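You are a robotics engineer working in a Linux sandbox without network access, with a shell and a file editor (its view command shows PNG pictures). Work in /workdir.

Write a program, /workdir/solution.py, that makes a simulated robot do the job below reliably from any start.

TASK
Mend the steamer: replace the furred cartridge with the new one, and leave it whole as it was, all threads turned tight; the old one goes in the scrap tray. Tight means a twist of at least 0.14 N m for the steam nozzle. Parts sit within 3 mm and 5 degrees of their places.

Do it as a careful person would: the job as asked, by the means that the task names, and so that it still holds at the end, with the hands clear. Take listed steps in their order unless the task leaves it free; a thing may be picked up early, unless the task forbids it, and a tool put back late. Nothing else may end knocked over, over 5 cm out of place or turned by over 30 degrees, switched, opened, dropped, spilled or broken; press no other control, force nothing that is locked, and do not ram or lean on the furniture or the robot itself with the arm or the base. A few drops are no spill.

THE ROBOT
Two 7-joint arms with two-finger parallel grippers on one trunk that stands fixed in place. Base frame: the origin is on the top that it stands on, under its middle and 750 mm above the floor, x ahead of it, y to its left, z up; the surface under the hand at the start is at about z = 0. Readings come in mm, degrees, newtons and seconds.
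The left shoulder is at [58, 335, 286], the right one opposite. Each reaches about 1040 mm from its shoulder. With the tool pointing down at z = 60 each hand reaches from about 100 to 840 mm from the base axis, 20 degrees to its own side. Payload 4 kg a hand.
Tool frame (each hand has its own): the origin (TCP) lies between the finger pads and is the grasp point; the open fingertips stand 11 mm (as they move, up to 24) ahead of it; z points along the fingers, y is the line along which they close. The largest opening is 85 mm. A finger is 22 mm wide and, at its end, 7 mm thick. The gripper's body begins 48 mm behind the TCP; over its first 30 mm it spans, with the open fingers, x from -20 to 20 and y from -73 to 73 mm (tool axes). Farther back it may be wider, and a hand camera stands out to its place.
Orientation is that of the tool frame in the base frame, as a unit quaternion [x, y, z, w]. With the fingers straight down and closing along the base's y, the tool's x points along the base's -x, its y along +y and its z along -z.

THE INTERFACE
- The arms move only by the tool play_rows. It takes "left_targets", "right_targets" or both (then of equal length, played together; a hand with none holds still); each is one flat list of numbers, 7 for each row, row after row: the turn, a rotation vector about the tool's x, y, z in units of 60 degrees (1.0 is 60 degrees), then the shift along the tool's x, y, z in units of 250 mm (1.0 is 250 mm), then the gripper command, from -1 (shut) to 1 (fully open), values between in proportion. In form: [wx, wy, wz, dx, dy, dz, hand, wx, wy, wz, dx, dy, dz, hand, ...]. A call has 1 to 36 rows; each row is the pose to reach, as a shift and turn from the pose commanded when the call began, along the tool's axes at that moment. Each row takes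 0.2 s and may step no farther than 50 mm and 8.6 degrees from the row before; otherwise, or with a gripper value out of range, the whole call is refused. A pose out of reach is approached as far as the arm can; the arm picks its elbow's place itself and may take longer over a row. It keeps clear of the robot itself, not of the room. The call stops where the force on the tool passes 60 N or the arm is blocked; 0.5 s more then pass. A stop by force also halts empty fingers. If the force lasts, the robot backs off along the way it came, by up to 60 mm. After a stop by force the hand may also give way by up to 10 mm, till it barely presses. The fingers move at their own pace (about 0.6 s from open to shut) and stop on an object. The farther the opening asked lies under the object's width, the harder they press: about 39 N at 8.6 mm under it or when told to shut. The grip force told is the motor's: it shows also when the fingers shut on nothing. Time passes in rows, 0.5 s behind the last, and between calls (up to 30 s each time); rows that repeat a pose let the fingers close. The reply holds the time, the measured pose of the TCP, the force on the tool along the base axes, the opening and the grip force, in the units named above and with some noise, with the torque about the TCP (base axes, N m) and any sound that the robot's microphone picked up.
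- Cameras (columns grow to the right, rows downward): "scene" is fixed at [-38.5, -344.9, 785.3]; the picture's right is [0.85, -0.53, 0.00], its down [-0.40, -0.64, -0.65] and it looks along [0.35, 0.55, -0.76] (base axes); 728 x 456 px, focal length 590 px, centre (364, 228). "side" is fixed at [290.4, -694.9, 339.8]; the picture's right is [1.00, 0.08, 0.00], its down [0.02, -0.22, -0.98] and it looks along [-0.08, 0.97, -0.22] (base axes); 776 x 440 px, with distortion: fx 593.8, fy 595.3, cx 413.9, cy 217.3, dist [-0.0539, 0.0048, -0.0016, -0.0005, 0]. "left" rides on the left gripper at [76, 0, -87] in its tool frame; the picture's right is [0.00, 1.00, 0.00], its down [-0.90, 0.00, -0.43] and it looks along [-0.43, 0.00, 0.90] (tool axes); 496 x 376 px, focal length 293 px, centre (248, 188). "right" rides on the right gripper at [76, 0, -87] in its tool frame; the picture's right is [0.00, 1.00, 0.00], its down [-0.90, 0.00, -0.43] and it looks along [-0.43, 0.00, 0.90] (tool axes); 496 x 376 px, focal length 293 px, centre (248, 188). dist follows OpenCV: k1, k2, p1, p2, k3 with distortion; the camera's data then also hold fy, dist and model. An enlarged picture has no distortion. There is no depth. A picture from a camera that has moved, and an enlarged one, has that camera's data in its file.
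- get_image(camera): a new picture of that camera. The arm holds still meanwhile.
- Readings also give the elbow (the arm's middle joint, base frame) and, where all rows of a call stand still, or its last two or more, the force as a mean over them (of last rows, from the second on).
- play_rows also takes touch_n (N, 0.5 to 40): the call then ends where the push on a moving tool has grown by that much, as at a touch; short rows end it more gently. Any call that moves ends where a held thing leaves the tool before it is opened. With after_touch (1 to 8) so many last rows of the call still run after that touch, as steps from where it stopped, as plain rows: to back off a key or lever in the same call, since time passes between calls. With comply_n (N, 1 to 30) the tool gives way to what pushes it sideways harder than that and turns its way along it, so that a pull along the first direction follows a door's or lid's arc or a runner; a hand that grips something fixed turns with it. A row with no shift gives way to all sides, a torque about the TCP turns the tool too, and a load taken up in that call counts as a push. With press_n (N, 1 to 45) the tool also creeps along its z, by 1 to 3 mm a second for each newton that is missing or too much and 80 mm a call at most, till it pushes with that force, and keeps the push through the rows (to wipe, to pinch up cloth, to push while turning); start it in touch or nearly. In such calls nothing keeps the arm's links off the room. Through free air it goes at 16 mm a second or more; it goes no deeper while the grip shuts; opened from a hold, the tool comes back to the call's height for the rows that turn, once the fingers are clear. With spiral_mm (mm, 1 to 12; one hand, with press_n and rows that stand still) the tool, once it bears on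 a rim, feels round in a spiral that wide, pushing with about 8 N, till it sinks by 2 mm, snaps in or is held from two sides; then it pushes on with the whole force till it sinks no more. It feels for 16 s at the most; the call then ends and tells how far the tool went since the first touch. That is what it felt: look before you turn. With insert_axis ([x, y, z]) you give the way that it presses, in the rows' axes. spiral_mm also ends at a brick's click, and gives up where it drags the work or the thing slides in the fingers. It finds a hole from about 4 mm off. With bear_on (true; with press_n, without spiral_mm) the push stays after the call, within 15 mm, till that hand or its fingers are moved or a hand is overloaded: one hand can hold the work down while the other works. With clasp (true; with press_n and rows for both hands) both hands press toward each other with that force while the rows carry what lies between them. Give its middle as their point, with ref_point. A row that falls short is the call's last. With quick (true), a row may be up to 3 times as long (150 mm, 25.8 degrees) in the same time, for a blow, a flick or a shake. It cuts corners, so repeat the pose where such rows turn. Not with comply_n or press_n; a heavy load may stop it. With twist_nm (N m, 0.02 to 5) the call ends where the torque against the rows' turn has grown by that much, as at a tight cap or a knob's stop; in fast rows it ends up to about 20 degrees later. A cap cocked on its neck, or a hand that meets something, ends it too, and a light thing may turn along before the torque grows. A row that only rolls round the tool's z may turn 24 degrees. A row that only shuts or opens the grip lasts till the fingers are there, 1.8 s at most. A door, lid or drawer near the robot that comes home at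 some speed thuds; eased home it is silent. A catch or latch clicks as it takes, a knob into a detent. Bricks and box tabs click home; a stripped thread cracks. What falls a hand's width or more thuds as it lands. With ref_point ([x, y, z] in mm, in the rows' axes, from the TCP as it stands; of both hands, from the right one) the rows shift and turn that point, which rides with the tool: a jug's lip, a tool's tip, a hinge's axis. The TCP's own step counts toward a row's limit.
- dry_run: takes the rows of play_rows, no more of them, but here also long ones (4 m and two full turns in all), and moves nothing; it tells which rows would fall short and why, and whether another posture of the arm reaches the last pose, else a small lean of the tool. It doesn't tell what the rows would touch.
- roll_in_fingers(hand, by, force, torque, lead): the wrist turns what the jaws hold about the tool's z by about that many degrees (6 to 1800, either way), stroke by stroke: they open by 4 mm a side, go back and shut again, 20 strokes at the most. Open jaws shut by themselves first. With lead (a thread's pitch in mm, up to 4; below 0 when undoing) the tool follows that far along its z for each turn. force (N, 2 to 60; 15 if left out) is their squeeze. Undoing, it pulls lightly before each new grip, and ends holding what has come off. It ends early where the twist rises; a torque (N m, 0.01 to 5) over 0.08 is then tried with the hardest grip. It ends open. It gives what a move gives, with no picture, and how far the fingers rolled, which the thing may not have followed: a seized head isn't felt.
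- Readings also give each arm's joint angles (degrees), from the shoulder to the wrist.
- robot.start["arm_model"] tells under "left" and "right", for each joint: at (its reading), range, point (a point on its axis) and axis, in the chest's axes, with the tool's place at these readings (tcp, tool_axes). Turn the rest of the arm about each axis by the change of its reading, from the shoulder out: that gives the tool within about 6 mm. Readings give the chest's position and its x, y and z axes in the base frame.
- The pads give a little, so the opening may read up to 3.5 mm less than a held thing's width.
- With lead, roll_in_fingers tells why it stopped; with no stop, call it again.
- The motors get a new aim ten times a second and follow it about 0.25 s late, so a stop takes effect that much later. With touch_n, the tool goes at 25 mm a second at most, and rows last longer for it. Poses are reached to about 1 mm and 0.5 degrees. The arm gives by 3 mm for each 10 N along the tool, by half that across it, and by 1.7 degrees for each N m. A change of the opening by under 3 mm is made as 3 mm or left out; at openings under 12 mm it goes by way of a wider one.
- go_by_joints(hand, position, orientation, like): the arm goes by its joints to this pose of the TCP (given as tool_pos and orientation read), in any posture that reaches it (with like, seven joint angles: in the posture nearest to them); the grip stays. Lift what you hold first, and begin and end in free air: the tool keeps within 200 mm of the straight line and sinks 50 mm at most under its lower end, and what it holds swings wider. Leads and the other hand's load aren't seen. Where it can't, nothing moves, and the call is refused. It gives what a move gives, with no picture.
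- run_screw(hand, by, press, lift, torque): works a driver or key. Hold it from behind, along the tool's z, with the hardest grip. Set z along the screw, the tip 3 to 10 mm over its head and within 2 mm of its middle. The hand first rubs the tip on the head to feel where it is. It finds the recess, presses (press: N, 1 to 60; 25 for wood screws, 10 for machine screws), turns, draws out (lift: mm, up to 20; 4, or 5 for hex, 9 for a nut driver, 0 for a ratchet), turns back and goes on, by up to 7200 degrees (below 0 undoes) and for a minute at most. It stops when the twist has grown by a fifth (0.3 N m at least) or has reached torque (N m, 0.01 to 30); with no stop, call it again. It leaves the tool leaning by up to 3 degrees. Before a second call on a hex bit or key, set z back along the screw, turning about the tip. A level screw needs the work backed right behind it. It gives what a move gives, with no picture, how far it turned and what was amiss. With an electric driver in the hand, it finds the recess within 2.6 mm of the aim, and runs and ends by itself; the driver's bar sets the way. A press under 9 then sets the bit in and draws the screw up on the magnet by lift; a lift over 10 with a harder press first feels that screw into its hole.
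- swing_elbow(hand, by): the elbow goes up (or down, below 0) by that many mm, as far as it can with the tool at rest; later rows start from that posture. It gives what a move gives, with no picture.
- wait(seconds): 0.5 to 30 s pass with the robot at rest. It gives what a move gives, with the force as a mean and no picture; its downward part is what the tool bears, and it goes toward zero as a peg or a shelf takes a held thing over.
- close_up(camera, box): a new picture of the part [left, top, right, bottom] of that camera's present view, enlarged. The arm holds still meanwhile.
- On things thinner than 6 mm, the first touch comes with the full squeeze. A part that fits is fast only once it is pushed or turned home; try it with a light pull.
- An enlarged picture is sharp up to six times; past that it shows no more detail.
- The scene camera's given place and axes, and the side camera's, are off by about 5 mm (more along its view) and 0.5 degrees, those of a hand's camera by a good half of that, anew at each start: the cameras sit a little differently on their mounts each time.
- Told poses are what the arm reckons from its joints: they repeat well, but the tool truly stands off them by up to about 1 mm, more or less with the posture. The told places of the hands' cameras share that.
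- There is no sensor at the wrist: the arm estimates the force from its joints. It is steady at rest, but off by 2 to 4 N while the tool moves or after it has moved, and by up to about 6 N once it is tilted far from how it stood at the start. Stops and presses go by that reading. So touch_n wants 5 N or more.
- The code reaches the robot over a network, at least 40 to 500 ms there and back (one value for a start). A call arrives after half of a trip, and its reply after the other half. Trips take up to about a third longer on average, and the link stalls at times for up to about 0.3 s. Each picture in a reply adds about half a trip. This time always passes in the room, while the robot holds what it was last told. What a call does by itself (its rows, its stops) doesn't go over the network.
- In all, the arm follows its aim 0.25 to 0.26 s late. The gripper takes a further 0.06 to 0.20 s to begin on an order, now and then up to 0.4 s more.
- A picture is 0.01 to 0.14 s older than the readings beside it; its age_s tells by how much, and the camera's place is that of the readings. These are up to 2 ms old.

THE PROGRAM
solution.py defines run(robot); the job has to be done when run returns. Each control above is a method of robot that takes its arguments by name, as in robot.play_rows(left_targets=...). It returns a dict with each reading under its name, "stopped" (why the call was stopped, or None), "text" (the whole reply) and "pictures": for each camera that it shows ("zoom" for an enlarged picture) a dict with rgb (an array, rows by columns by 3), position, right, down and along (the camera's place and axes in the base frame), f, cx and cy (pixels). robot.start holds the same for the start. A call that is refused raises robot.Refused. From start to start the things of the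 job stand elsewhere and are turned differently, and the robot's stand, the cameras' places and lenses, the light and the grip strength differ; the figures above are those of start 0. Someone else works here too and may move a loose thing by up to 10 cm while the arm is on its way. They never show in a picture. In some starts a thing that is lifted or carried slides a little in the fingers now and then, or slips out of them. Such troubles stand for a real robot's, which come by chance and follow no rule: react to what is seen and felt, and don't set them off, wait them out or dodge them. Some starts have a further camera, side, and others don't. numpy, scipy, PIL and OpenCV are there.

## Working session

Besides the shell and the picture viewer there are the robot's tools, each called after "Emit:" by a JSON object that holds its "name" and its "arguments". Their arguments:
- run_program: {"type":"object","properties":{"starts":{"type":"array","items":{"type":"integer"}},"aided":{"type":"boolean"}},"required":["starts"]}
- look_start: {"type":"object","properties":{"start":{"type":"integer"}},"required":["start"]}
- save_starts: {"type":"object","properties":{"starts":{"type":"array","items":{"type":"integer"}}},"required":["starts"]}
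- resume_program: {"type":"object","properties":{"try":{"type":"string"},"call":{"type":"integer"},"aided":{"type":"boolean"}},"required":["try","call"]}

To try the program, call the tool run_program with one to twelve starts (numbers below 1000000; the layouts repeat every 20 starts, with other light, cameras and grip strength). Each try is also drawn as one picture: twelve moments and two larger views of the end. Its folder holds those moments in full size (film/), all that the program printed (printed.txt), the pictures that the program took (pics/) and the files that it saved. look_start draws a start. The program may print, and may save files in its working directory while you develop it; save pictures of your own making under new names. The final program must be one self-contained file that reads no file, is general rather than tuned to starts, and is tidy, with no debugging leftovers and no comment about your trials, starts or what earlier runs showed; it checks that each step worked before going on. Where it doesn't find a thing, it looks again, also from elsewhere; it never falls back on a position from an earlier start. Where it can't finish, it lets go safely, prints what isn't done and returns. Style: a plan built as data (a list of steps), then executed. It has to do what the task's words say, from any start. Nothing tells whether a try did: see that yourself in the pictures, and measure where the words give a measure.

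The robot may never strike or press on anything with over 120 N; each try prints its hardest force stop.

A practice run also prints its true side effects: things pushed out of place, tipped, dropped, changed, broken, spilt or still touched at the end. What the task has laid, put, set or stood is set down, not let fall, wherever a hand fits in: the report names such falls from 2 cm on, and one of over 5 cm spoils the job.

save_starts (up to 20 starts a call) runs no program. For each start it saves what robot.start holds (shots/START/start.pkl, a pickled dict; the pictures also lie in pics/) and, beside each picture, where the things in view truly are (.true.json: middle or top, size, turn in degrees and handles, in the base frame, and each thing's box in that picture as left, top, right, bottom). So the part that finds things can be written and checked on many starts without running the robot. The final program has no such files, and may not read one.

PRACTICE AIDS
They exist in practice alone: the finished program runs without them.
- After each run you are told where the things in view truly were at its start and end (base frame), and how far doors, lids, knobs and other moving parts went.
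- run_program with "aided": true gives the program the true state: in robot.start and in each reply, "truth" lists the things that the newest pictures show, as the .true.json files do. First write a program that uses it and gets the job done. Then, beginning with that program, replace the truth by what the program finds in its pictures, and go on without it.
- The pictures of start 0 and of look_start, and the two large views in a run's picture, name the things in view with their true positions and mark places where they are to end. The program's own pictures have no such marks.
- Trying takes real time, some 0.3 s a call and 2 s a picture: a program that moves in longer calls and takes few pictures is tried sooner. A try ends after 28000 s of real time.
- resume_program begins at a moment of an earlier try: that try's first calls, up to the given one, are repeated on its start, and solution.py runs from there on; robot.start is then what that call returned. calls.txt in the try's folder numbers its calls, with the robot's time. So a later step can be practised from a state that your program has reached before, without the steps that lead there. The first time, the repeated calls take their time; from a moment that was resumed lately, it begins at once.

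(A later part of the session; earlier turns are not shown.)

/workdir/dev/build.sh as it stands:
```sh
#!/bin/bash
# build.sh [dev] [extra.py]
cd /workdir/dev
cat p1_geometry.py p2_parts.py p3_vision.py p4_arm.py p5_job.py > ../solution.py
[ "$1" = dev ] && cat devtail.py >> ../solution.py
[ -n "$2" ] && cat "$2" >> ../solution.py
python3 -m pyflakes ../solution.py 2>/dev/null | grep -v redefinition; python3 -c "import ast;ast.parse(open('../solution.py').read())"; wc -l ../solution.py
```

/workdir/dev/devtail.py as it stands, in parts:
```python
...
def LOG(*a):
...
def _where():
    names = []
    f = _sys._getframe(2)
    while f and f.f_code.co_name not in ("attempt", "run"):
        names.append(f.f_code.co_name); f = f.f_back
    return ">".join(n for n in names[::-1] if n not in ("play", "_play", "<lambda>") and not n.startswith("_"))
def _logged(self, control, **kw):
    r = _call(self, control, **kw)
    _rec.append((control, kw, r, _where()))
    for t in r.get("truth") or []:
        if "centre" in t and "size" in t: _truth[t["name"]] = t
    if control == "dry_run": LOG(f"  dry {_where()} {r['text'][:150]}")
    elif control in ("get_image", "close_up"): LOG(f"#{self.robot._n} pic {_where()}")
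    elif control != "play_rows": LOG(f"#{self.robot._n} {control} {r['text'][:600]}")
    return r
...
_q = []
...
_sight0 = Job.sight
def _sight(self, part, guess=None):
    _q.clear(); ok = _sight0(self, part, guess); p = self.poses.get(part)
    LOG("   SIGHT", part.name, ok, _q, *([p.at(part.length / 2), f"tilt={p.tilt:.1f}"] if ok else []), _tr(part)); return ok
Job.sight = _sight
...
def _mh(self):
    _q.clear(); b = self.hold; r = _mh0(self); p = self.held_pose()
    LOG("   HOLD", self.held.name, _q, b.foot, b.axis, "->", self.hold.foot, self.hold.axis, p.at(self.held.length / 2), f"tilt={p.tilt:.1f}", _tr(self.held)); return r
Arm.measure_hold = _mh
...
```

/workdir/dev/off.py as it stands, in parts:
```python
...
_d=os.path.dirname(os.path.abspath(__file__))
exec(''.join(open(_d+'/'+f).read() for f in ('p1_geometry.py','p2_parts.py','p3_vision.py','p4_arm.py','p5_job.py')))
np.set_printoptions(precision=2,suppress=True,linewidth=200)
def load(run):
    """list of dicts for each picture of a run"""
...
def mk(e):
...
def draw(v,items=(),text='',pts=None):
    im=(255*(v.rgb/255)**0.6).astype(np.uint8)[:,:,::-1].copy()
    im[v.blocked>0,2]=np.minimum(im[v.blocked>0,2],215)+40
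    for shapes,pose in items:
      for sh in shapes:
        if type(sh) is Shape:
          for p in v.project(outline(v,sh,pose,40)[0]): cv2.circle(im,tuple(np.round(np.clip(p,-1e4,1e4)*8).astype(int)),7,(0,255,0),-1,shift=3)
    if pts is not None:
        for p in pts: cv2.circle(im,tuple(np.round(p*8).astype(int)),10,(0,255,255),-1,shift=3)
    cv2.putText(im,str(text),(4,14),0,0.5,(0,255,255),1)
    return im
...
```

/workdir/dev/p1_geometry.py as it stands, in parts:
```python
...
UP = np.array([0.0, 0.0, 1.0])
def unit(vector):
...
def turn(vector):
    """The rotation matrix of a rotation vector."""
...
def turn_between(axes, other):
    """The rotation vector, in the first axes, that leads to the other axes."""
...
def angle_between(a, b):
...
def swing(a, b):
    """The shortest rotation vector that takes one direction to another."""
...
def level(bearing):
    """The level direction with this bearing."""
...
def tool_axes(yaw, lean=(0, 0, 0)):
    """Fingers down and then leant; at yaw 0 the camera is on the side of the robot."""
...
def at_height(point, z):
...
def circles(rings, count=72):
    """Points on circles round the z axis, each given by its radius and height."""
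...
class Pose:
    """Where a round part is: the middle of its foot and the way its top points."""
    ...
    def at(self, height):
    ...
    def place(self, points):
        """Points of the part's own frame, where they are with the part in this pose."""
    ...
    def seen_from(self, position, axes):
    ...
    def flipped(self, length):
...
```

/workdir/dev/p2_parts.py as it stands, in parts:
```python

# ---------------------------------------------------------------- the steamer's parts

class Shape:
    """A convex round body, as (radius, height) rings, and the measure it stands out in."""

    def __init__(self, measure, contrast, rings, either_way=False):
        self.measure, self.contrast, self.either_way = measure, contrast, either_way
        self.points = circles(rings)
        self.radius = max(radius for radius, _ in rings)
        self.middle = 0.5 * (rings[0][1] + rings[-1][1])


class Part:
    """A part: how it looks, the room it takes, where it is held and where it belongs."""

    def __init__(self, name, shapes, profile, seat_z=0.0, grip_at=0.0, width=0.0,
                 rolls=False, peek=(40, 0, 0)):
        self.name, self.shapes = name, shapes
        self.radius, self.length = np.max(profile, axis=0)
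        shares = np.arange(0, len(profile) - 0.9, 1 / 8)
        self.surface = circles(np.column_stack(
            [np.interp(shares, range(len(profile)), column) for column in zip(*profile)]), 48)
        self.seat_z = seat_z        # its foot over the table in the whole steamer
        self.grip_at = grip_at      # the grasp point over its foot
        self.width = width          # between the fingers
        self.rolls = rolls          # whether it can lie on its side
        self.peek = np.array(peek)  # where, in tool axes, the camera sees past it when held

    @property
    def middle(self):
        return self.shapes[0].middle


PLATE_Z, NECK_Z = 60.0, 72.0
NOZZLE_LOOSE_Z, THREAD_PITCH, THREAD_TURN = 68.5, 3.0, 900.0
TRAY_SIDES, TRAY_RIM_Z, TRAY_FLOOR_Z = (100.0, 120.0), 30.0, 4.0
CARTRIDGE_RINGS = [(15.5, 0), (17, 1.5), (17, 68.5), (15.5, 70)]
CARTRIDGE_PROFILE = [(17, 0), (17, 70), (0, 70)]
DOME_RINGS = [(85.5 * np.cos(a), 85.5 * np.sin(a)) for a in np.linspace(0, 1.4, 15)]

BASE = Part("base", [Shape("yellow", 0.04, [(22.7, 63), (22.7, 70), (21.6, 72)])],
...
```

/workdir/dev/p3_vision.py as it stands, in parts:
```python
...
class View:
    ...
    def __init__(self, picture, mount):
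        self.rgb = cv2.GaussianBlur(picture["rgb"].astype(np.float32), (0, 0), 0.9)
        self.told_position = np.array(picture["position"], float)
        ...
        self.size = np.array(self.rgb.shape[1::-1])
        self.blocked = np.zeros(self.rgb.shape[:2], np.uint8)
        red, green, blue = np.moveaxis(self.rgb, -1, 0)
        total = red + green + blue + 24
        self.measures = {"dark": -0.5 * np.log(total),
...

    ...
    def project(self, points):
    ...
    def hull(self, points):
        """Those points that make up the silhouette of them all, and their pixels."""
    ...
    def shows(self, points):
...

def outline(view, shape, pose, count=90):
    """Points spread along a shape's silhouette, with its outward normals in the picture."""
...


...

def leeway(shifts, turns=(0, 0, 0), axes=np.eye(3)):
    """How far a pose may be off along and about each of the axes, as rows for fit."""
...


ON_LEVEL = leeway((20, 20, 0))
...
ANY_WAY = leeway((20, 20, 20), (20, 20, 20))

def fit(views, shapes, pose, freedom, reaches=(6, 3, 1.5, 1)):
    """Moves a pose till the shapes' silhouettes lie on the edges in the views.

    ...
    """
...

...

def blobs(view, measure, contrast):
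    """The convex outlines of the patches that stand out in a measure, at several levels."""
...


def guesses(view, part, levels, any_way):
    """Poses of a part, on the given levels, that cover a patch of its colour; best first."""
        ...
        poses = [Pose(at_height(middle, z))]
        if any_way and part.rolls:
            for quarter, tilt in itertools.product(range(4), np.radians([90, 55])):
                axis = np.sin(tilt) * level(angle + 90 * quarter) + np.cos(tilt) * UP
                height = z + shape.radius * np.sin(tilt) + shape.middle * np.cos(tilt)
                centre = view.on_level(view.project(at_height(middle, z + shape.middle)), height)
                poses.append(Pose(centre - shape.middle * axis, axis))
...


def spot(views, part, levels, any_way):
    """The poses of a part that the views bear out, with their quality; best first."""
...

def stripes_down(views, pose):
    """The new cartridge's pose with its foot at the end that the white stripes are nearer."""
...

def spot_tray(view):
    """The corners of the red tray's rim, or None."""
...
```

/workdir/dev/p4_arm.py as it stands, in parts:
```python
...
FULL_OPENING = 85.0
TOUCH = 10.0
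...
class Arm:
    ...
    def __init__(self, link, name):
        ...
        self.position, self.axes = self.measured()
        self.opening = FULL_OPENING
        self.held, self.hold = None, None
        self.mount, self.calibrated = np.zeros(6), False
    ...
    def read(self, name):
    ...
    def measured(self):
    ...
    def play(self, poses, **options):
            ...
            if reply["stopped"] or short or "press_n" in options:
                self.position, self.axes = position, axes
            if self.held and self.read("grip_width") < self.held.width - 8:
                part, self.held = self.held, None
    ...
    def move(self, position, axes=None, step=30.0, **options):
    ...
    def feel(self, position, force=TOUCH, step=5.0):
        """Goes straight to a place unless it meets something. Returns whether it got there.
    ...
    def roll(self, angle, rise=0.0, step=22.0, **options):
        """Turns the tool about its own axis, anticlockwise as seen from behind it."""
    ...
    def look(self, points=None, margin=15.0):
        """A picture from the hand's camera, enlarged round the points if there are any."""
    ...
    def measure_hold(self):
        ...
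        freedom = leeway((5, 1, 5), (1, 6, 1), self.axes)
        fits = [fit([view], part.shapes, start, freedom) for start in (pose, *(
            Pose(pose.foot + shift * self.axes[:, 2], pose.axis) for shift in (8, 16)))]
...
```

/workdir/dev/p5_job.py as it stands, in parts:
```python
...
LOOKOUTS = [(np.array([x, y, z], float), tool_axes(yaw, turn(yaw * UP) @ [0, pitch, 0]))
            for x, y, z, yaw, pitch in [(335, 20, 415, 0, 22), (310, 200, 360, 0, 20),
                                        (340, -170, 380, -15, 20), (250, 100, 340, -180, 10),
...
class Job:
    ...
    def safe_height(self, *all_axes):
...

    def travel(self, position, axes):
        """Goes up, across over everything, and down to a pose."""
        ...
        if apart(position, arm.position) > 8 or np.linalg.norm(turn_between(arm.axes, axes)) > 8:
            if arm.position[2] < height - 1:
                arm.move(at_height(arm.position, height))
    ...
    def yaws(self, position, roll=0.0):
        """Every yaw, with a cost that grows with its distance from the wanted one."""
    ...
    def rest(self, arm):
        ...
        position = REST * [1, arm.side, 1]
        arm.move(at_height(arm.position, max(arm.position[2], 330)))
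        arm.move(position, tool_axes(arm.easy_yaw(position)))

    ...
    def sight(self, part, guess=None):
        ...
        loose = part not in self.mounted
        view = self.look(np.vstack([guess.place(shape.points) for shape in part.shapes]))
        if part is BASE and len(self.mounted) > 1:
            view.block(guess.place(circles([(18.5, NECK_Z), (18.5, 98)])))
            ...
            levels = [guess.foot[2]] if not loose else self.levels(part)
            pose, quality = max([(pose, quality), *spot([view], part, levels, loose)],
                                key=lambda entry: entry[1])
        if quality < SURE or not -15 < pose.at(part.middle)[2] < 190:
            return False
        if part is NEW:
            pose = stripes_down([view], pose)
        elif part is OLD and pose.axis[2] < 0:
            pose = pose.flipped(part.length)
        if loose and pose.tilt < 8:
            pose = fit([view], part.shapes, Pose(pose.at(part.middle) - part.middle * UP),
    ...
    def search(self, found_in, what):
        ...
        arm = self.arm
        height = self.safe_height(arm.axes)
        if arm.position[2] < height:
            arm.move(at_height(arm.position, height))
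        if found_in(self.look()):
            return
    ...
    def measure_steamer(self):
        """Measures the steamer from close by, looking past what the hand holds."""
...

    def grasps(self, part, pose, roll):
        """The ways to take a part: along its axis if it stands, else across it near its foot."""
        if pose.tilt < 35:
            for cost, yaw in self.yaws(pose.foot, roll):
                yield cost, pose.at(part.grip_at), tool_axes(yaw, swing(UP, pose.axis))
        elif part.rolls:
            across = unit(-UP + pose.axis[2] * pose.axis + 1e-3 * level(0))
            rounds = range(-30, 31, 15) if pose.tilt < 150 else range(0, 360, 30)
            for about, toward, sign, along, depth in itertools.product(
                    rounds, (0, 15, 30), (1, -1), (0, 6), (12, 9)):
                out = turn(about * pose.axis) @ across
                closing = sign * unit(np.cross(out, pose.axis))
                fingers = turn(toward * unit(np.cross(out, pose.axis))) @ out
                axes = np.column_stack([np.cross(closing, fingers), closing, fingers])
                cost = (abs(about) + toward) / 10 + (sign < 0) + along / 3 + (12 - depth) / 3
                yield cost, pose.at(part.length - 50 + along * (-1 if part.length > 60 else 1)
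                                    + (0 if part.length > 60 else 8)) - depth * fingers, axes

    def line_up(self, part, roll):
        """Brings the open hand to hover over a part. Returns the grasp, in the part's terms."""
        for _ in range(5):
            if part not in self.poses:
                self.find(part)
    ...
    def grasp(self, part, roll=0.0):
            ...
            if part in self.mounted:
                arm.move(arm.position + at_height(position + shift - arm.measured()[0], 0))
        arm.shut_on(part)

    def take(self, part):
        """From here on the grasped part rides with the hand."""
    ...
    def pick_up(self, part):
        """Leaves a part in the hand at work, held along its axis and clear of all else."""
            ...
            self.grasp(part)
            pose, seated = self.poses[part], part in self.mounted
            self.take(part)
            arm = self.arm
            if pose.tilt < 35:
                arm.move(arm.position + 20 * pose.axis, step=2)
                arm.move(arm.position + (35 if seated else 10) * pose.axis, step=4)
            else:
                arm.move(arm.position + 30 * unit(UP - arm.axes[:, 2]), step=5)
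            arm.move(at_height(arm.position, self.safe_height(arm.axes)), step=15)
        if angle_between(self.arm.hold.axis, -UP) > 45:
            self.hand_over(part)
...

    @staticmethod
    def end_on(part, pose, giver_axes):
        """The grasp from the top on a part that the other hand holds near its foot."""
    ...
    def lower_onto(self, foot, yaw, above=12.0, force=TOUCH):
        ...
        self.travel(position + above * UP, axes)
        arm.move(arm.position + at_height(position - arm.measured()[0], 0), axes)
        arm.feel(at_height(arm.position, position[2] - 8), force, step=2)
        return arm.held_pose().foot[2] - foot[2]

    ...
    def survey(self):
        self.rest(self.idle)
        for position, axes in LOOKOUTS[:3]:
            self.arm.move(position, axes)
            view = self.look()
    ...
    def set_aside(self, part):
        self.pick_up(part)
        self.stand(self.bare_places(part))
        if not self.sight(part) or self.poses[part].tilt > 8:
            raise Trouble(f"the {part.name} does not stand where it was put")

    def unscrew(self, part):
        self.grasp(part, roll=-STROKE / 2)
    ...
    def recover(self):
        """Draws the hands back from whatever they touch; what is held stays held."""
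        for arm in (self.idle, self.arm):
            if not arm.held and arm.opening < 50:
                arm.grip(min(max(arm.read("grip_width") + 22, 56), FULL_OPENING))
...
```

```bash
cd /workdir/dev && python3 - <<'E'
import re
v=open('p3_vision.py').read()
# split: View | shapes | fits
a=v.index('def outline(view'); b=v.index('def leeway(')
view_part=v[:a]; rest=v[b:]
view_part=view_part.replace('''        self.blocked = np.zeros(self.rgb.shape[:2], np.uint8)
''','''        self.blocked = np.zeros(self.rgb.shape[:2], np.uint8)
        self.known_dots = {}
''').replace('''    @staticmethod
    def sample(''','''    def dots(self, size):
        """The middles of the spots that are darker than all that lies this far round them."""
        if size not in self.known_dots:
            dark = cv2.GaussianBlur(self.measures["dark"], (0, 0), size / 7)
            ring = cv2.circle(np.zeros((2 * size + 1,) * 2, np.uint8), (size, size), size, 1)
            depth = dark - cv2.dilate(dark, ring) - 0.025
            labels, count = ndimage.label((depth > 0) & (self.blocked == 0))
            middles = ndimage.center_of_mass(depth, labels, range(1, count + 1))
            self.known_dots[size] = np.reshape(middles, (-1, 2))[:, ::-1]
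        return self.known_dots[size]

    @staticmethod
    def sample(''')
shapes='''Match = namedtuple("Match", "points normals pixels expected")


class Shape:
    """A convex round body, as (radius, height) rings, and the measure it stands out in."""

    def __init__(self, measure, contrast, rings):
        self.measure, self.contrast, self.points = measure, contrast, circles(rings)
        self.radius = max(radius for radius, _ in rings)
        self.middle = 0.5 * (rings[0][1] + rings[-1][1])

    def outline(self, view, pose, count=90):
        """Points spread along the silhouette, with its outward normals in the picture."""
        points, pixels = view.hull(pose.place(self.points))
        sides = np.roll(pixels, -1, 0) - pixels
        lengths = np.linalg.norm(sides, axis=1) + 1e-9
        ends = np.cumsum(lengths)
        along = (np.arange(count) + 0.5) / count * ends[-1]
        side = np.searchsorted(ends, along)
        share = (1 - (ends[side] - along) / lengths[side])[:, None]
        spread = points[side] * (1 - share) + np.roll(points, -1, 0)[side] * share
        normals = sides[side][:, ::-1] * [1, -1] / lengths[side, None]
        outward = np.sign(((pixels[side] - pixels.mean(0)) * normals).sum(1))
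        return spread, normals * outward[:, None]

    def match(self, view, pose, reach):
        """Pairs points of the silhouette with the edges within reach of them."""
        points, normals = self.outline(view, pose)
        shown = view.shows(points)
        points, normals = points[shown], normals[shown]
        span = int(np.clip(reach * view.scale(pose.at(self.middle)), 3, 60))
        steps = np.arange(-span - 2, span + 3)
        pixels = view.project(points)
        values = view.sample(view.measures[self.measure],
                             pixels[:, None] + steps[:, None] * normals[:, None])
        drop = 0.5 * (values[:, :-4] + values[:, 1:-3] - values[:, 3:-1] - values[:, 4:])
        drop *= 1 - 0.3 * (steps[2:-2] / span) ** 2
        best = np.clip(drop.argmax(1), 1, 2 * span - 1)
        before, peak, after = (drop[np.arange(len(best)), best + step] for step in (-1, 0, 1))
        shift = best - span + 0.5 * (after - before) / np.maximum(2 * peak - before - after, 1e-6)
        found = (peak > 0.5 * self.contrast) & (peak >= before) & (peak >= after)
        edges = pixels + shift[:, None] * normals
        return Match(points[found], normals[found], edges[found], max(len(points), 30))


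class Holes:
    """Circles of small dark holes in a ball round the foot, as (radius, height, number)."""

    def __init__(self, rings, steps=180):
        self.points = circles([ring[:2] for ring in rings], steps)
        self.shares = np.repeat([ring[2] / steps for ring in rings], steps)

    def match(self, view, pose, reach):
        """Pairs the dots in the picture with the nearest points of the circles."""
        points = pose.place(self.points)
        outward, sight = points - pose.foot, view.position - points
        facing = (outward * sight).sum(1) > 0.25 * np.linalg.norm(
            outward, axis=1) * np.linalg.norm(sight, axis=1)
        shown = facing & view.shows(points)
        scale = view.scale(pose.at(50))
        dots = view.dots(int(np.clip(3.6 * scale + 1.5, 2, 25)))
        if not shown.any():
            return Match(points[:0], dots[:0], dots[:0], 25)
        gaps, nearest = cKDTree(view.project(points[shown])).query(dots)
        near = gaps < (reach + 1) * scale
        points = points[shown][nearest[near]]
        along = view.project(points + 0.01 * np.cross(pose.axis, points - pose.foot))
        along -= view.project(points)
        normals = along[:, ::-1] * [1, -1] / np.linalg.norm(along, axis=1)[:, None]
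        return Match(points, normals, dots[near], max(self.shares[shown].sum(), 25))


'''
a=rest.index('def fit('); b=rest.index('def blobs(')
fit='''def fit(view, shapes, pose, freedom, reaches=(7, 4, 2, 1)):
    """Moves a pose till the shapes lie on what the view shows.

    Returns the pose and its quality: the share of the shapes that the view bears out.
    """
    start, pivot, amounts = pose, shapes[0].middle, np.zeros(len(freedom))

    def posed(values):
        change = values @ freedom
        axis = turn(change[3:]) @ start.axis
        return Pose(start.at(pivot) + change[:3] - pivot * axis, axis)

    def misses(values):
        trial = posed(values)
        moved = trial.foot + (points - pose.foot) @ turn(swing(pose.axis, trial.axis)).T
        return ((view.project(moved) - pixels) * normals).sum(1) / view.scale(pose.at(pivot))

    def cost(values, soft):
        off = misses(values)
        return np.append(np.sign(off) * soft * np.sqrt(np.log1p((off / soft) ** 2)), 0.3 * values)

    for reach in reaches:
        matches = [shape.match(view, pose, reach) for shape in shapes]
        points, normals, pixels = (np.vstack(column) for column in list(zip(*matches))[:3])
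        if len(points) < 15:
            return pose, 0.0
        amounts = least_squares(cost, amounts, args=[0.2 * reach], max_nfev=12, ftol=1e-3).x
        left_over, pose = misses(amounts), posed(amounts)
    borne_out = np.abs(left_over) < max(0.7, 0.8 / view.scale(pose.at(pivot)))
    groups = np.split(borne_out, np.cumsum([len(match.points) for match in matches])[:-1])
    shares = [min(group.sum() / match.expected, 1) for group, match in zip(groups, matches)]
    return pose, float(np.mean(shares) + np.min(shares)) / 2


def best(fits):
    return max(fits, key=lambda entry: entry[1])


'''
rest=rest[:a]+fit+rest[b:]
rest=rest.replace('''        if any_way and part.rolls:
            for quarter, tilt in itertools.product(range(4), np.radians([90, 55])):
                axis = np.sin(tilt) * level(angle + 90 * quarter) + np.cos(tilt) * UP
                height = z + shape.radius * np.sin(tilt) + shape.middle * np.cos(tilt)
''','''        if any_way:
            for bearing, tilt in itertools.product(range(0, 360, 45), np.radians(part.tilts)):
                axis = np.sin(tilt) * level(angle + bearing) + np.cos(tilt) * UP
                height = z + part.radius * np.sin(tilt) + shape.middle * np.cos(tilt)
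''')
a=rest.index('def spot(views'); b=rest.index('def spot_tray')
rest=rest[:a]+'''def spot(view, part, levels, any_way):
    """The pose of a part that a close view bears out best, and its quality."""
    found = (None, 0.0)
    for pose in guesses(view, part, levels, any_way)[:40]:
        found = best([found, fit(view, part.shapes, pose, ANY_WAY if any_way else ON_LEVEL)])
        if found[1] > 0.85:
            break
    return found


def stripes_down(view, pose):
    """The new cartridge's pose with its foot at the end that the white stripes are nearer."""
    def blueness(heights):
        points = pose.place(circles([(NEW.radius, height) for height in heights]))
        outward = points - pose.foot - np.outer((points - pose.foot) @ pose.axis, pose.axis)
        sight = view.position - points
        facing = (outward * sight).sum(1) > 0.15 * NEW.radius * np.linalg.norm(sight, axis=1)
        seen = points[facing & view.shows(points)]
        return view.sample(view.measures["blue"], view.project(seen)).mean() if len(seen) else None

    heights = np.arange(17, 28, 2)
    low, high = blueness(heights), blueness(NEW.length - heights)
    if low is None or high is None:
        return pose.flipped(NEW.length) if pose.axis[2] < 0 else pose
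    return pose.flipped(NEW.length) if low > high else pose


'''+rest[b:]
open('p2_view.py','w').write(view_part+shapes.rstrip('\n')+'\n\n')
parts='''
# ---------------------------------------------------------------- the steamer's parts

class Part:
    """A part: how it looks, the room it takes, where it is held and where it belongs."""

    def __init__(self, name, shapes, profile, seat_z=0.0, grip_at=0.0, width=0.0,
                 tilts=(90, 55), peek=(40, 0, 0)):
        self.name, self.shapes, self.middle = name, shapes, shapes[0].middle
        self.radius, self.length = np.max(profile, axis=0)
        shares = np.arange(0, len(profile) - 0.9, 1 / 8)
        self.surface = circles(np.column_stack(
            [np.interp(shares, range(len(profile)), column) for column in zip(*profile)]), 48)
        self.seat_z = seat_z        # its foot over the table in the whole steamer
        self.grip_at = grip_at      # the grasp point over its foot
        self.width = width          # between the fingers
        self.tilts = tilts          # how it may lie or lean when it does not stand
        self.peek = np.array(peek)  # where, in tool axes, the camera sees past it when held


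PLATE_Z, NECK_Z = 60.0, 72.0
NOZZLE_LOOSE_Z, THREAD_PITCH, THREAD_TURN = 68.5, 3.0, 900.0
TRAY_SIDES, TRAY_RIM_Z, TRAY_FLOOR_Z = (100.0, 120.0), 30.0, 4.0

NECK = Shape("yellow", 0.04, [(22.7, 63), (22.7, 70), (21.6, NECK_Z)])
KNOB = Shape("dark", 0.12, [(15.7, 84.5), (15.7, 85.3), (13.9, 103), (13.1, 105.1), (11, 106)])
DOME_HOLES = Holes([(38.6, 78.2, 12), (54.3, 69.2, 18), (67.4, 57, 22), (77.2, 40.5, 26)])
NOZZLE_BODY = Shape("dark", 0.08, [(25.8, 0), (27.2, 1.6), (27.2, 39.8), (25.7, 43.2), (5, 45.6)])
NOZZLE_TIP = Shape("yellow", 0.04, [(5, 45.6), (4, 51)])
CARTRIDGE_RINGS = [(15.5, 0), (17, 1.5), (17, 68.5), (15.5, 70)]
CARTRIDGE_PROFILE = [(17, 0), (17, 70), (0, 70)]

BASE = Part("base", [NECK], [(95, 0), (95, 52), (80, PLATE_Z), (23, PLATE_Z), (23, NECK_Z)])
DOME = Part("dome", [KNOB, DOME_HOLES], [(85.5, 0), (77, 41), (54, 70), (16, 86), (14, 106)],
            seat_z=52.0, grip_at=110.0, width=27.0, tilts=(22, 45), peek=(0, 165, 0))
NOZZLE = Part("nozzle", [NOZZLE_BODY, NOZZLE_TIP], [(27.5, 0), (27.5, 43), (4, 51)],
              seat_z=PLATE_Z, grip_at=34.0, width=54.5, tilts=(90, 55, 20))
OLD = Part("old cartridge", [Shape("yellow", 0.04, CARTRIDGE_RINGS)], CARTRIDGE_PROFILE,
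           seat_z=27.0, grip_at=70.0, width=34.0)
NEW = Part("new cartridge", [Shape("blue", 0.05, CARTRIDGE_RINGS)], CARTRIDGE_PROFILE,
           seat_z=27.0, grip_at=70.0, width=34.0)

'''
open('p3_find.py','w').write(parts+'\n# ---------------------------------------------------------------- finding things\n\n'+rest)
import os; os.remove('p2_parts.py'); os.remove('p3_vision.py')
for f in ('build.sh','off.py'):
    s=open(f).read().replace('p2_parts.py','p2_view.py').replace('p3_vision.py','p3_find.py').replace('outline(v,sh,pose,40)','sh.outline(v,pose,40)'); open(f,'w').write(s)
for f in ('p4_arm.py','p5_job.py'):
    s=open(f).read().replace('fit([view]','fit(view').replace('stripes_down([view]','stripes_down(view'); open(f,'w').write(s)
E
sed -i 's/^        if type(sh) is Shape:/        if type(sh) is Holes:\n          for p in v.project(sh.match(v,pose,1).points): cv2.circle(im,tuple(np.round(p*8).astype(int)),9,(0,255,0),-1,shift=3)\n        else:/' off.py
cat > t6.py <<'E'
from off import *
E={e['n']:e for e in load('014')}
ims=[]
for n in (7,16,28,31,37,46,47,48,49,53,54,59,60,65,66,68,72,74,77):
    v=mk(E[n]); t=time.time()
    po,q=spot(v,DOME,[0,60,52] if n!=37 else [125],True)
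    tr=E[n]['truth']['steam dome']
    print(n,round(q,2),po and (po.at(53),round(po.tilt,1)),tr['centre'],tr['tilt'],round(time.time()-t,1))
E
python3 t6.py
```

```text
7 0.98 (array([276.18, -85.17, 105.04]), 0.3) [276.0, -85.0, 105.0] 0 0.1
16 0.99 (array([276.64, -84.61, 104.99]), 0.3) [276.0, -85.0, 105.0] 0 0.1
28 1.0 (array([276.77, -84.57, 104.97]), 0.3) [276.0, -85.0, 105.0] 0 0.1
31 0.94 (array([276.27, -84.94, 104.96]), 0.1) [276.0, -85.0, 105.0] 0 0.1
37 0.99 (array([276.2 , -84.87, 177.86]), 0.2) [276.0, -85.0, 178.0] 0 0.0
46 0.87 (array([ 332.48, -172.34,   94.33]), 38.9) [332.0, -173.0, 95.0] 39 0.1
47 0.38 (array([259.86, -93.44, 188.38]), 47.1) [332.0, -173.0, 95.0] 39 1.5
48 0.25 (array([ 393.8 , -389.15,  169.73]), 78.0) [332.0, -173.0, 95.0] 39 1.3
49 0.91 (array([ 332.34, -172.36,   94.32]), 38.9) [332.0, -173.0, 95.0] 39 0.1
53 0.81 (array([ 332.36, -175.09,   91.82]), 38.2) [332.0, -173.0, 95.0] 39 1.3
54 0.31 (array([209.35, 151.97,  28.29]), 5.8) [332.0, -173.0, 95.0] 39 1.3
59 0.29 (array([191.87, 170.1 ,  38.2 ]), 29.2) [332.0, -173.0, 95.0] 39 1.4
60 0.16 (array([138.53, 430.2 ,  71.31]), 23.5) [332.0, -173.0, 95.0] 39 1.4
65 0.84 (array([ 332.8 , -173.49,   92.7 ]), 38.1) [332.0, -173.0, 95.0] 39 1.3
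66 0.11 (array([ 162.41, -225.72,  240.61]), 51.1) [332.0, -173.0, 95.0] 39 0.2
68 0.57 (array([ 337.82, -173.36,   87.53]), 34.4) [332.0, -173.0, 95.0] 39 1.2
72 0.3 (array([209.48, 168.21,  48.9 ]), 23.4) [332.0, -173.0, 95.0] 39 1.0
74 0.37 (array([214.64, 151.25,   9.97]), 19.8) [332.0, -173.0, 95.0] 39 1.2
77 0.15 (array([228.53, 174.51,  19.26]), 14.0) [332.0, -173.0, 95.0] 39 0.6
```

```bash
cd /workdir/dev && cat > ed.py <<'E'
def sub(f,*pairs):
    s=open(f).read()
    for a,b in zip(pairs[::2],pairs[1::2]):
        assert s.count(a)==1,(s.count(a),a)
        s=s.replace(a,b)
    open(f,'w').write(s)
def between(f,start,end,new):
    s=open(f).read(); assert s.count(start)==1,(s.count(start),start)
    a=s.index(start); b=s.index(end,a+1)
    open(f,'w').write(s[:a]+new+s[b:])
E
python3 - <<'E'
from ed import *
sub('p4_arm.py','''        self.opening = FULL_OPENING
        self.held''','''        self.readings = 1   # how many readings the told pose is reckoned from
        self.opening = FULL_OPENING
        self.held''',
'''                self.position, self.axes = position, axes
            if self.held''','''                self.position, self.axes, self.readings = position, axes, 1
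            elif len(chunk) > 2 and not loaded and (self.opening or self.held):
                self.readings = min(self.readings + 1, 6)
                self.position = self.position + (position - self.position) / self.readings
                self.axes = self.axes @ turn(turn_between(self.axes, axes) / self.readings)
            if self.held''',
'''        fits = [fit(view, part.shapes, start, freedom) for start in (pose, *(
            Pose(pose.foot + shift * self.axes[:, 2], pose.axis) for shift in (8, 16)))]
        pose, quality = max(fits, key=lambda entry: entry[1])
        if quality > 0.4:
            self.hold = pose.seen_from(*self.measured())
        return view
''','''        found = fit(view, part.shapes, pose, freedom)
        for slide, slant in itertools.product((0, 8, 16), (0, 8, -8, 18, -18)):
            if found[1] < 0.75:
                rotation = turn(slant * self.axes[:, 1])
                start = pose.moved(self.position - rotation @ self.position, rotation)
                start.foot += slide * self.axes[:, 2]
                found = best([found, fit(view, part.shapes, start, freedom)])
        if found[1] > 0.4:
            self.hold = found[0].seen_from(*self.measured())
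''')
sub('p5_job.py','(310, 200, 360, 0, 20)','(300, 165, 350, 0, 20)',
'if arm.position[2] < height - 1:','if arm.position[2] < height - 4:',
'''        arm.move(at_height(arm.position, max(arm.position[2], 330)))
''','''        if arm.position[2] < 320:
            arm.move(at_height(arm.position, 330))
''',
'''            pose, quality = max([(pose, quality), *spot([view], part, levels, loose)],
                                key=lambda entry: entry[1])
''','''            pose, quality = best([(pose, quality), spot(view, part, levels, loose)])
''',
'''        view = self.look(np.vstack([guess.place(shape.points) for shape in part.shapes]))
''','''        view = self.look(guess.place(NECK.points if part is BASE else part.surface))
''',
'''        if loose and pose.tilt < 8:''','''        if loose and pose.tilt < 7 and part is not DOME:''',
'''                arm.move(arm.position + at_height(position + shift - arm.measured()[0], 0))
''','''                arm.move(position + shift, axes)
''',
'''        arm.move(arm.position + at_height(position - arm.measured()[0], 0), axes)
        arm.feel(at_height(arm.position, position[2] - 8), force, step=2)
''','''        arm.feel(position - 8 * UP, force, step=2)
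''',
'''            pose, seated = self.poses[part], part in self.mounted
            self.take(part)
            arm = self.arm
            if pose.tilt < 35:
                arm.move(arm.position + 20 * pose.axis, step=2)
                arm.move(arm.position + (35 if seated else 10) * pose.axis, step=4)
            else:
                arm.move(arm.position + 30 * unit(UP - arm.axes[:, 2]), step=5)
''','''            self.take(part)
            arm = self.arm
            away = unit(UP - arm.axes[:, 2])
            arm.move(arm.position + 16 * away, step=2)
            arm.move(arm.position + 36 * away, step=4)
''',
'''            arm.move(at_height(arm.position, self.safe_height(arm.axes)), step=15)
''','''            self.rise()
''',
'''    def travel(self, position, axes):''','''    def rise(self, *all_axes):
        arm = self.arm
        height = self.safe_height(arm.axes, *all_axes)
        if arm.position[2] < height - 4:
            arm.move(at_height(arm.position, height), step=15)

    def travel(self, position, axes):''',
'''            if arm.position[2] < height - 4:
                arm.move(at_height(arm.position, height))
''','''            self.rise(axes)
''',
'''        height = self.safe_height(arm.axes)
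        if arm.position[2] < height:
            arm.move(at_height(arm.position, height))
        if found_in''','''        self.rise()
        if found_in''',
'''        pose, quality = max((fit(view, part.shapes, Pose(seat.at(up)), leeway((0.2, 0.2, 10)))
                             for up in (0, 10, 20, 30)), key=lambda entry: entry[1])
''','''        pose, quality = best(fit(view, part.shapes, Pose(seat.at(up)), leeway((0.2, 0.2, 10)))
                             for up in (0, 10, 20, 30))
''',
'''        self.pick_up(part)
        self.measure_steamer()
''','''        self.pick_up(part)
        if angle_between(self.arm.hold.axis, -UP) > 12:
            self.set_aside(part)
            self.pick_up(part)
        self.measure_steamer()
''',
'''        for arm in (self.idle, self.arm):
''','''        for arm in (self.idle, self.arm):
''',
'''        self.rest(self.idle)

    def give_up''','''        self.rest(self.idle)

    def give_up''')
between('p5_job.py','    def grasps(self','    def line_up','''    def grasps(self, part, pose, roll):
        """The ways to take a part: by its top if it stands, else across it near its foot."""
        if pose.tilt < 35 or part is DOME:
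            slants = (0, 18, -18, 33, -33) if part is DOME and pose.tilt > 12 else (0,)
            for (cost, yaw), slant in itertools.product(self.yaws(pose.foot, roll), slants):
                axes = tool_axes(yaw, swing(UP, pose.axis)) @ turn([0, slant, 0])
                cost += abs(slant) / 8 + angle_between(axes[:, 2], -UP) / 10
                yield cost, pose.at(part.grip_at - 12) - (12 + abs(slant) / 9) * axes[:, 2], axes
            return
        across = unit(-UP + pose.axis[2] * pose.axis + 1e-3 * level(0))
        rounds = range(-30, 31, 15) if pose.tilt < 150 else range(0, 360, 30)
        heights = (10,) if part is NOZZLE else (20, 14)
        for about, lean, sign, height, depth in itertools.product(
                rounds, (0, 15, 30), (1, -1), heights, (12, 9)):
            straight = turn(about * pose.axis) @ across
            closing = unit(np.cross(straight, pose.axis))
            fingers = turn(lean * closing) @ straight
            axes = np.column_stack([np.cross(sign * closing, fingers), sign * closing, fingers])
            cost = (abs(about) + lean) / 10 + (sign < 0) + (heights[0] - height + 12 - depth) / 3
            yield cost, pose.at(height) - depth * fingers, axes

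''')
sub('devtail.py','''    _q.clear(); ok = _sight0(self, part, guess); p = self.poses.get(part)
    LOG("   SIGHT", part.name, ok, _q,''','''    _q.clear(); ok = _sight0(self, part, guess); p = self.poses.get(part)
    LOG("   SIGHT", part.name, ok, len(_q), _q[0], max(_q),''',
'''LOG("   HOLD", self.held.name, _q, b.foot''','''LOG("   HOLD", self.held.name, len(_q), max(_q), b.foot''',
'''    elif control in ("get_image", "close_up"): LOG(f"#{self.robot._n} pic {_where()}")''','''    elif control in ("get_image", "close_up"): LOG(f"#{self.robot._n} pic {_where()}")''',
'''("play", "_play", "<lambda>")''','''("play", "_play", "<lambda>", "act", "move", "look")''')
E
cat > lg.sh <<'E'
#!/bin/bash
# lg.sh RUN [from [to [width]]]: the log without routine moves
f=$(ls -d /workdir/runs/$1*/ | head -1)log.txt
awk -v a=${2:-0} -v b=${3:-99999} '/^#[0-9]/{n=substr($1,2)+0} n>=a&&n<=b' $f | grep -v "^  dry.*every row\| pic " | sed -e "s/the commanded pose[^']*//; s/the force on the tool changed by as much as was asked/TOUCH/; s/stopped in row \([0-9]*\) ([a-z]* hand)/row\1/; s/  */ /g; s/[a-z_>]*>\([a-z_]*>[a-z_]*\) /\1 /" | cut -c1-${4:-230}
E
chmod +x lg.sh; ./build.sh dev; cd .. && python3 -c "import solution"
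```

```text
1443 ../solution.py
```

Emit:
{"name": "run_program", "arguments": {"starts": [0,3], "aided": true}}

```text
start 0: the program ran to its end; ended at 439 s after 245 calls; force stops 0; side effects: none; picture: runs/015_start0/film.png
truly, at the start (base frame, mm): cap steamer middle [276.0, -85.0, 36.0], turned -104.0 degrees; new cartridge middle [242.0, 186.0, 43.0], turned -163.0 degrees; steam dome middle [276.0, -85.0, 105.0], turned -104.0 degrees; scrap tray top [364.0, 285.0, 4.0], turned -85.0 degrees; cap steamer leaflet middle [553.0, 40.0, 133.0], turned -94.0 degrees; scrap tray middle [364.0, 285.0, 15.0], turned -85.0 degrees; box lid middle [263.0, 508.0, 100.0], turned -88.0 degrees; baseball cap middle [294.0, 505.0, 74.0], its own corners [[165.0, 584.0, 38.0], [165.0, 441.0, 27.0], [373.0, 430.0, 60.0], [370.0, 566.0, 82.0]], 71% lying open; cartridge board middle [204.0, 167.0, 12.0], turned -118.0 degrees; storage box middle [263.0, 508.0, 50.0], turned -88.0 degrees
truly, at the end (base frame, mm): cap steamer middle [277.0, -89.0, 36.0], turned -25.0 degrees; new cartridge middle [278.0, -89.0, 62.0], turned 174.0 degrees; steam dome middle [277.0, -89.0, 105.0], turned -141.0 degrees; furred cartridge middle [366.0, 284.0, 39.0], turned -9.0 degrees; scrap tray top [364.0, 285.0, 4.0], turned -85.0 degrees; box lid middle [263.0, 508.0, 100.0], turned -88.0 degrees; lid of the empty box middle [495.0, -665.0, 100.0], turned -92.0 degrees; baseball cap middle [294.0, 505.0, 74.0], its own corners [[165.0, 584.0, 38.0], [165.0, 441.0, 27.0], [373.0, 430.0, 60.0], [370.0, 566.0, 82.0]], 71% lying open; storage box middle [263.0, 508.0, 50.0], turned -88.0 degrees; lint roller roll middle [222.0, -607.0, 26.0], turned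 to 0.0 degrees (shut 0.0, open 360.0); baseball cap middle [272.0, 514.0, 49.0], its own corners [[123.0, 580.0, 15.0], [133.0, 430.0, 13.0], [343.0, 438.0, 15.0], [400.0, 607.0, 62.0]], 68% lying open; lint roller middle [215.0, -658.0, 26.0], turned 82.0 degrees; baseball cap middle [269.0, 514.0, 46.0], its own corners [[133.0, 586.0, 6.0], [139.0, 432.0, 6.0], [347.0, 453.0, 14.0], [348.0, 589.0, 16.0]], 70% lying open; empty storage box middle [495.0, -665.0, 50.0], turned -92.0 degrees; sponge middle [390.0, -485.0, 16.0]; cap brush middle [209.0, -428.0, 16.0], turned -62.0 degrees
truly, parts that move: lint roller roll turns from 0 (shut) to 360 (open) degrees: 0 at the start, 0 to 0 on the way, 0 at the end
press the dome on: the fingers shut to 0 mm, not on the dome
The steamer is mended.

start 3: the program ran to its end; ended at 563 s after 292 calls; force stops 0; side effects: none; picture: runs/015_start3/film.png
truly, at the start (base frame, mm): cap steamer middle [257.0, -61.0, 36.0], turned -94.0 degrees; new cartridge middle [294.0, 150.0, 17.0], turned 85.0 degrees; steam dome middle [257.0, -61.0, 105.0], turned -94.0 degrees; scrap tray top [367.0, 302.0, 4.0], turned -78.0 degrees; scrap tray middle [367.0, 302.0, 15.0], turned -78.0 degrees; cap steamer leaflet middle [567.0, 41.0, 133.0], turned -93.0 degrees; box lid middle [263.0, 508.0, 100.0], turned -88.0 degrees; cartridge board middle [197.0, 181.0, 12.0], turned -97.0 degrees; baseball cap middle [294.0, 505.0, 74.0], its own corners [[165.0, 584.0, 38.0], [165.0, 441.0, 27.0], [373.0, 430.0, 60.0], [370.0, 566.0, 82.0]], 71% lying open; storage box middle [263.0, 508.0, 50.0], turned -88.0 degrees; spray bottle trigger middle [587.0, -451.0, 225.0], turned to -0.0 degrees (shut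 0.0, open 20.0); baseball cap middle [272.0, 514.0, 49.0], its own corners [[123.0, 580.0, 15.0], [133.0, 430.0, 13.0], [343.0, 438.0, 15.0], [400.0, 607.0, 62.0]], 68% lying open
truly, at the end (base frame, mm): cap steamer middle [257.0, -61.0, 36.0], turned -94.0 degrees; new cartridge middle [257.0, -61.0, 62.0], turned 54.0 degrees; steam dome middle [257.0, -61.0, 105.0], turned -146.0 degrees; furred cartridge middle [366.0, 301.0, 39.0], turned -85.0 degrees; scrap tray top [367.0, 302.0, 4.0], turned -78.0 degrees; box lid middle [263.0, 508.0, 100.0], turned -88.0 degrees; lid of the empty box middle [495.0, -665.0, 100.0], turned -92.0 degrees; baseball cap middle [294.0, 505.0, 74.0], its own corners [[165.0, 584.0, 38.0], [165.0, 441.0, 27.0], [373.0, 430.0, 60.0], [370.0, 566.0, 82.0]], 71% lying open; spray bottle trigger middle [587.0, -451.0, 225.0], turned to -0.0 degrees (shut 0.0, open 20.0); storage box middle [263.0, 508.0, 50.0], turned -88.0 degrees; lint roller roll middle [222.0, -607.0, 26.0], turned to 0.0 degrees (shut 0.0, open 360.0); baseball cap middle [272.0, 514.0, 49.0], its own corners [[123.0, 580.0, 15.0], [133.0, 430.0, 13.0], [343.0, 438.0, 15.0], [400.0, 607.0, 62.0]], 68% lying open; lint roller middle [215.0, -658.0, 26.0], turned 82.0 degrees; empty storage box middle [495.0, -665.0, 50.0], turned -92.0 degrees; sponge middle [390.0, -485.0, 16.0]; cap brush middle [209.0, -428.0, 16.0], turned -62.0 degrees
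truly, parts that move: spray bottle trigger turns from 0 (shut) to 20 (open) degrees: -0 at the start, -0 to -0 on the way, -0 at the end; lint roller roll turns from 0 (shut) to 360 (open) degrees: 0 at the start, 0 to 0 on the way, 0 at the end
The steamer is mended.
```

```bash
cd /workdir; ls; ls dev; cat dev/lg.sh; wc -l dev/p*.py
```

```text
dev
pics
runs
shots
solution.py
start0
build.sh
devtail.py
ed.py
lg.sh
mk.sh
mont.py
off.py
p1_geometry.py
p2_view.py
p2_vision.py
p3_find.py
p4_arm.py
p5_job.py
pr.sh
t1.py
t2.py
t3.py
t4.py
t5.py
t6.py
xlib.py
#!/bin/bash
# lg.sh RUN [from [to [width]]]: the log without routine moves
f=$(ls -d /workdir/runs/$1*/ | head -1)log.txt
awk -v a=${2:-0} -v b=${3:-99999} '/^#[0-9]/{n=substr($1,2)+0} n>=a&&n<=b' $f | grep -v "^  dry.*every row\| pic " | sed -e "s/the commanded pose[^']*//; s/the force on the tool changed by as much as was asked/TOUCH/; s/stopped in row \([0-9]*\) ([a-z]* hand)/row\1/; s/  */ /g; s/[a-z_>]*>\([a-z_]*>[a-z_]*\) /\1 /" | cut -c1-${4:-230}
  119 dev/p1_geometry.py
  146 dev/p2_view.py
  178 dev/p2_vision.py
  202 dev/p3_find.py
  224 dev/p4_arm.py
  681 dev/p5_job.py
 1550 total
```

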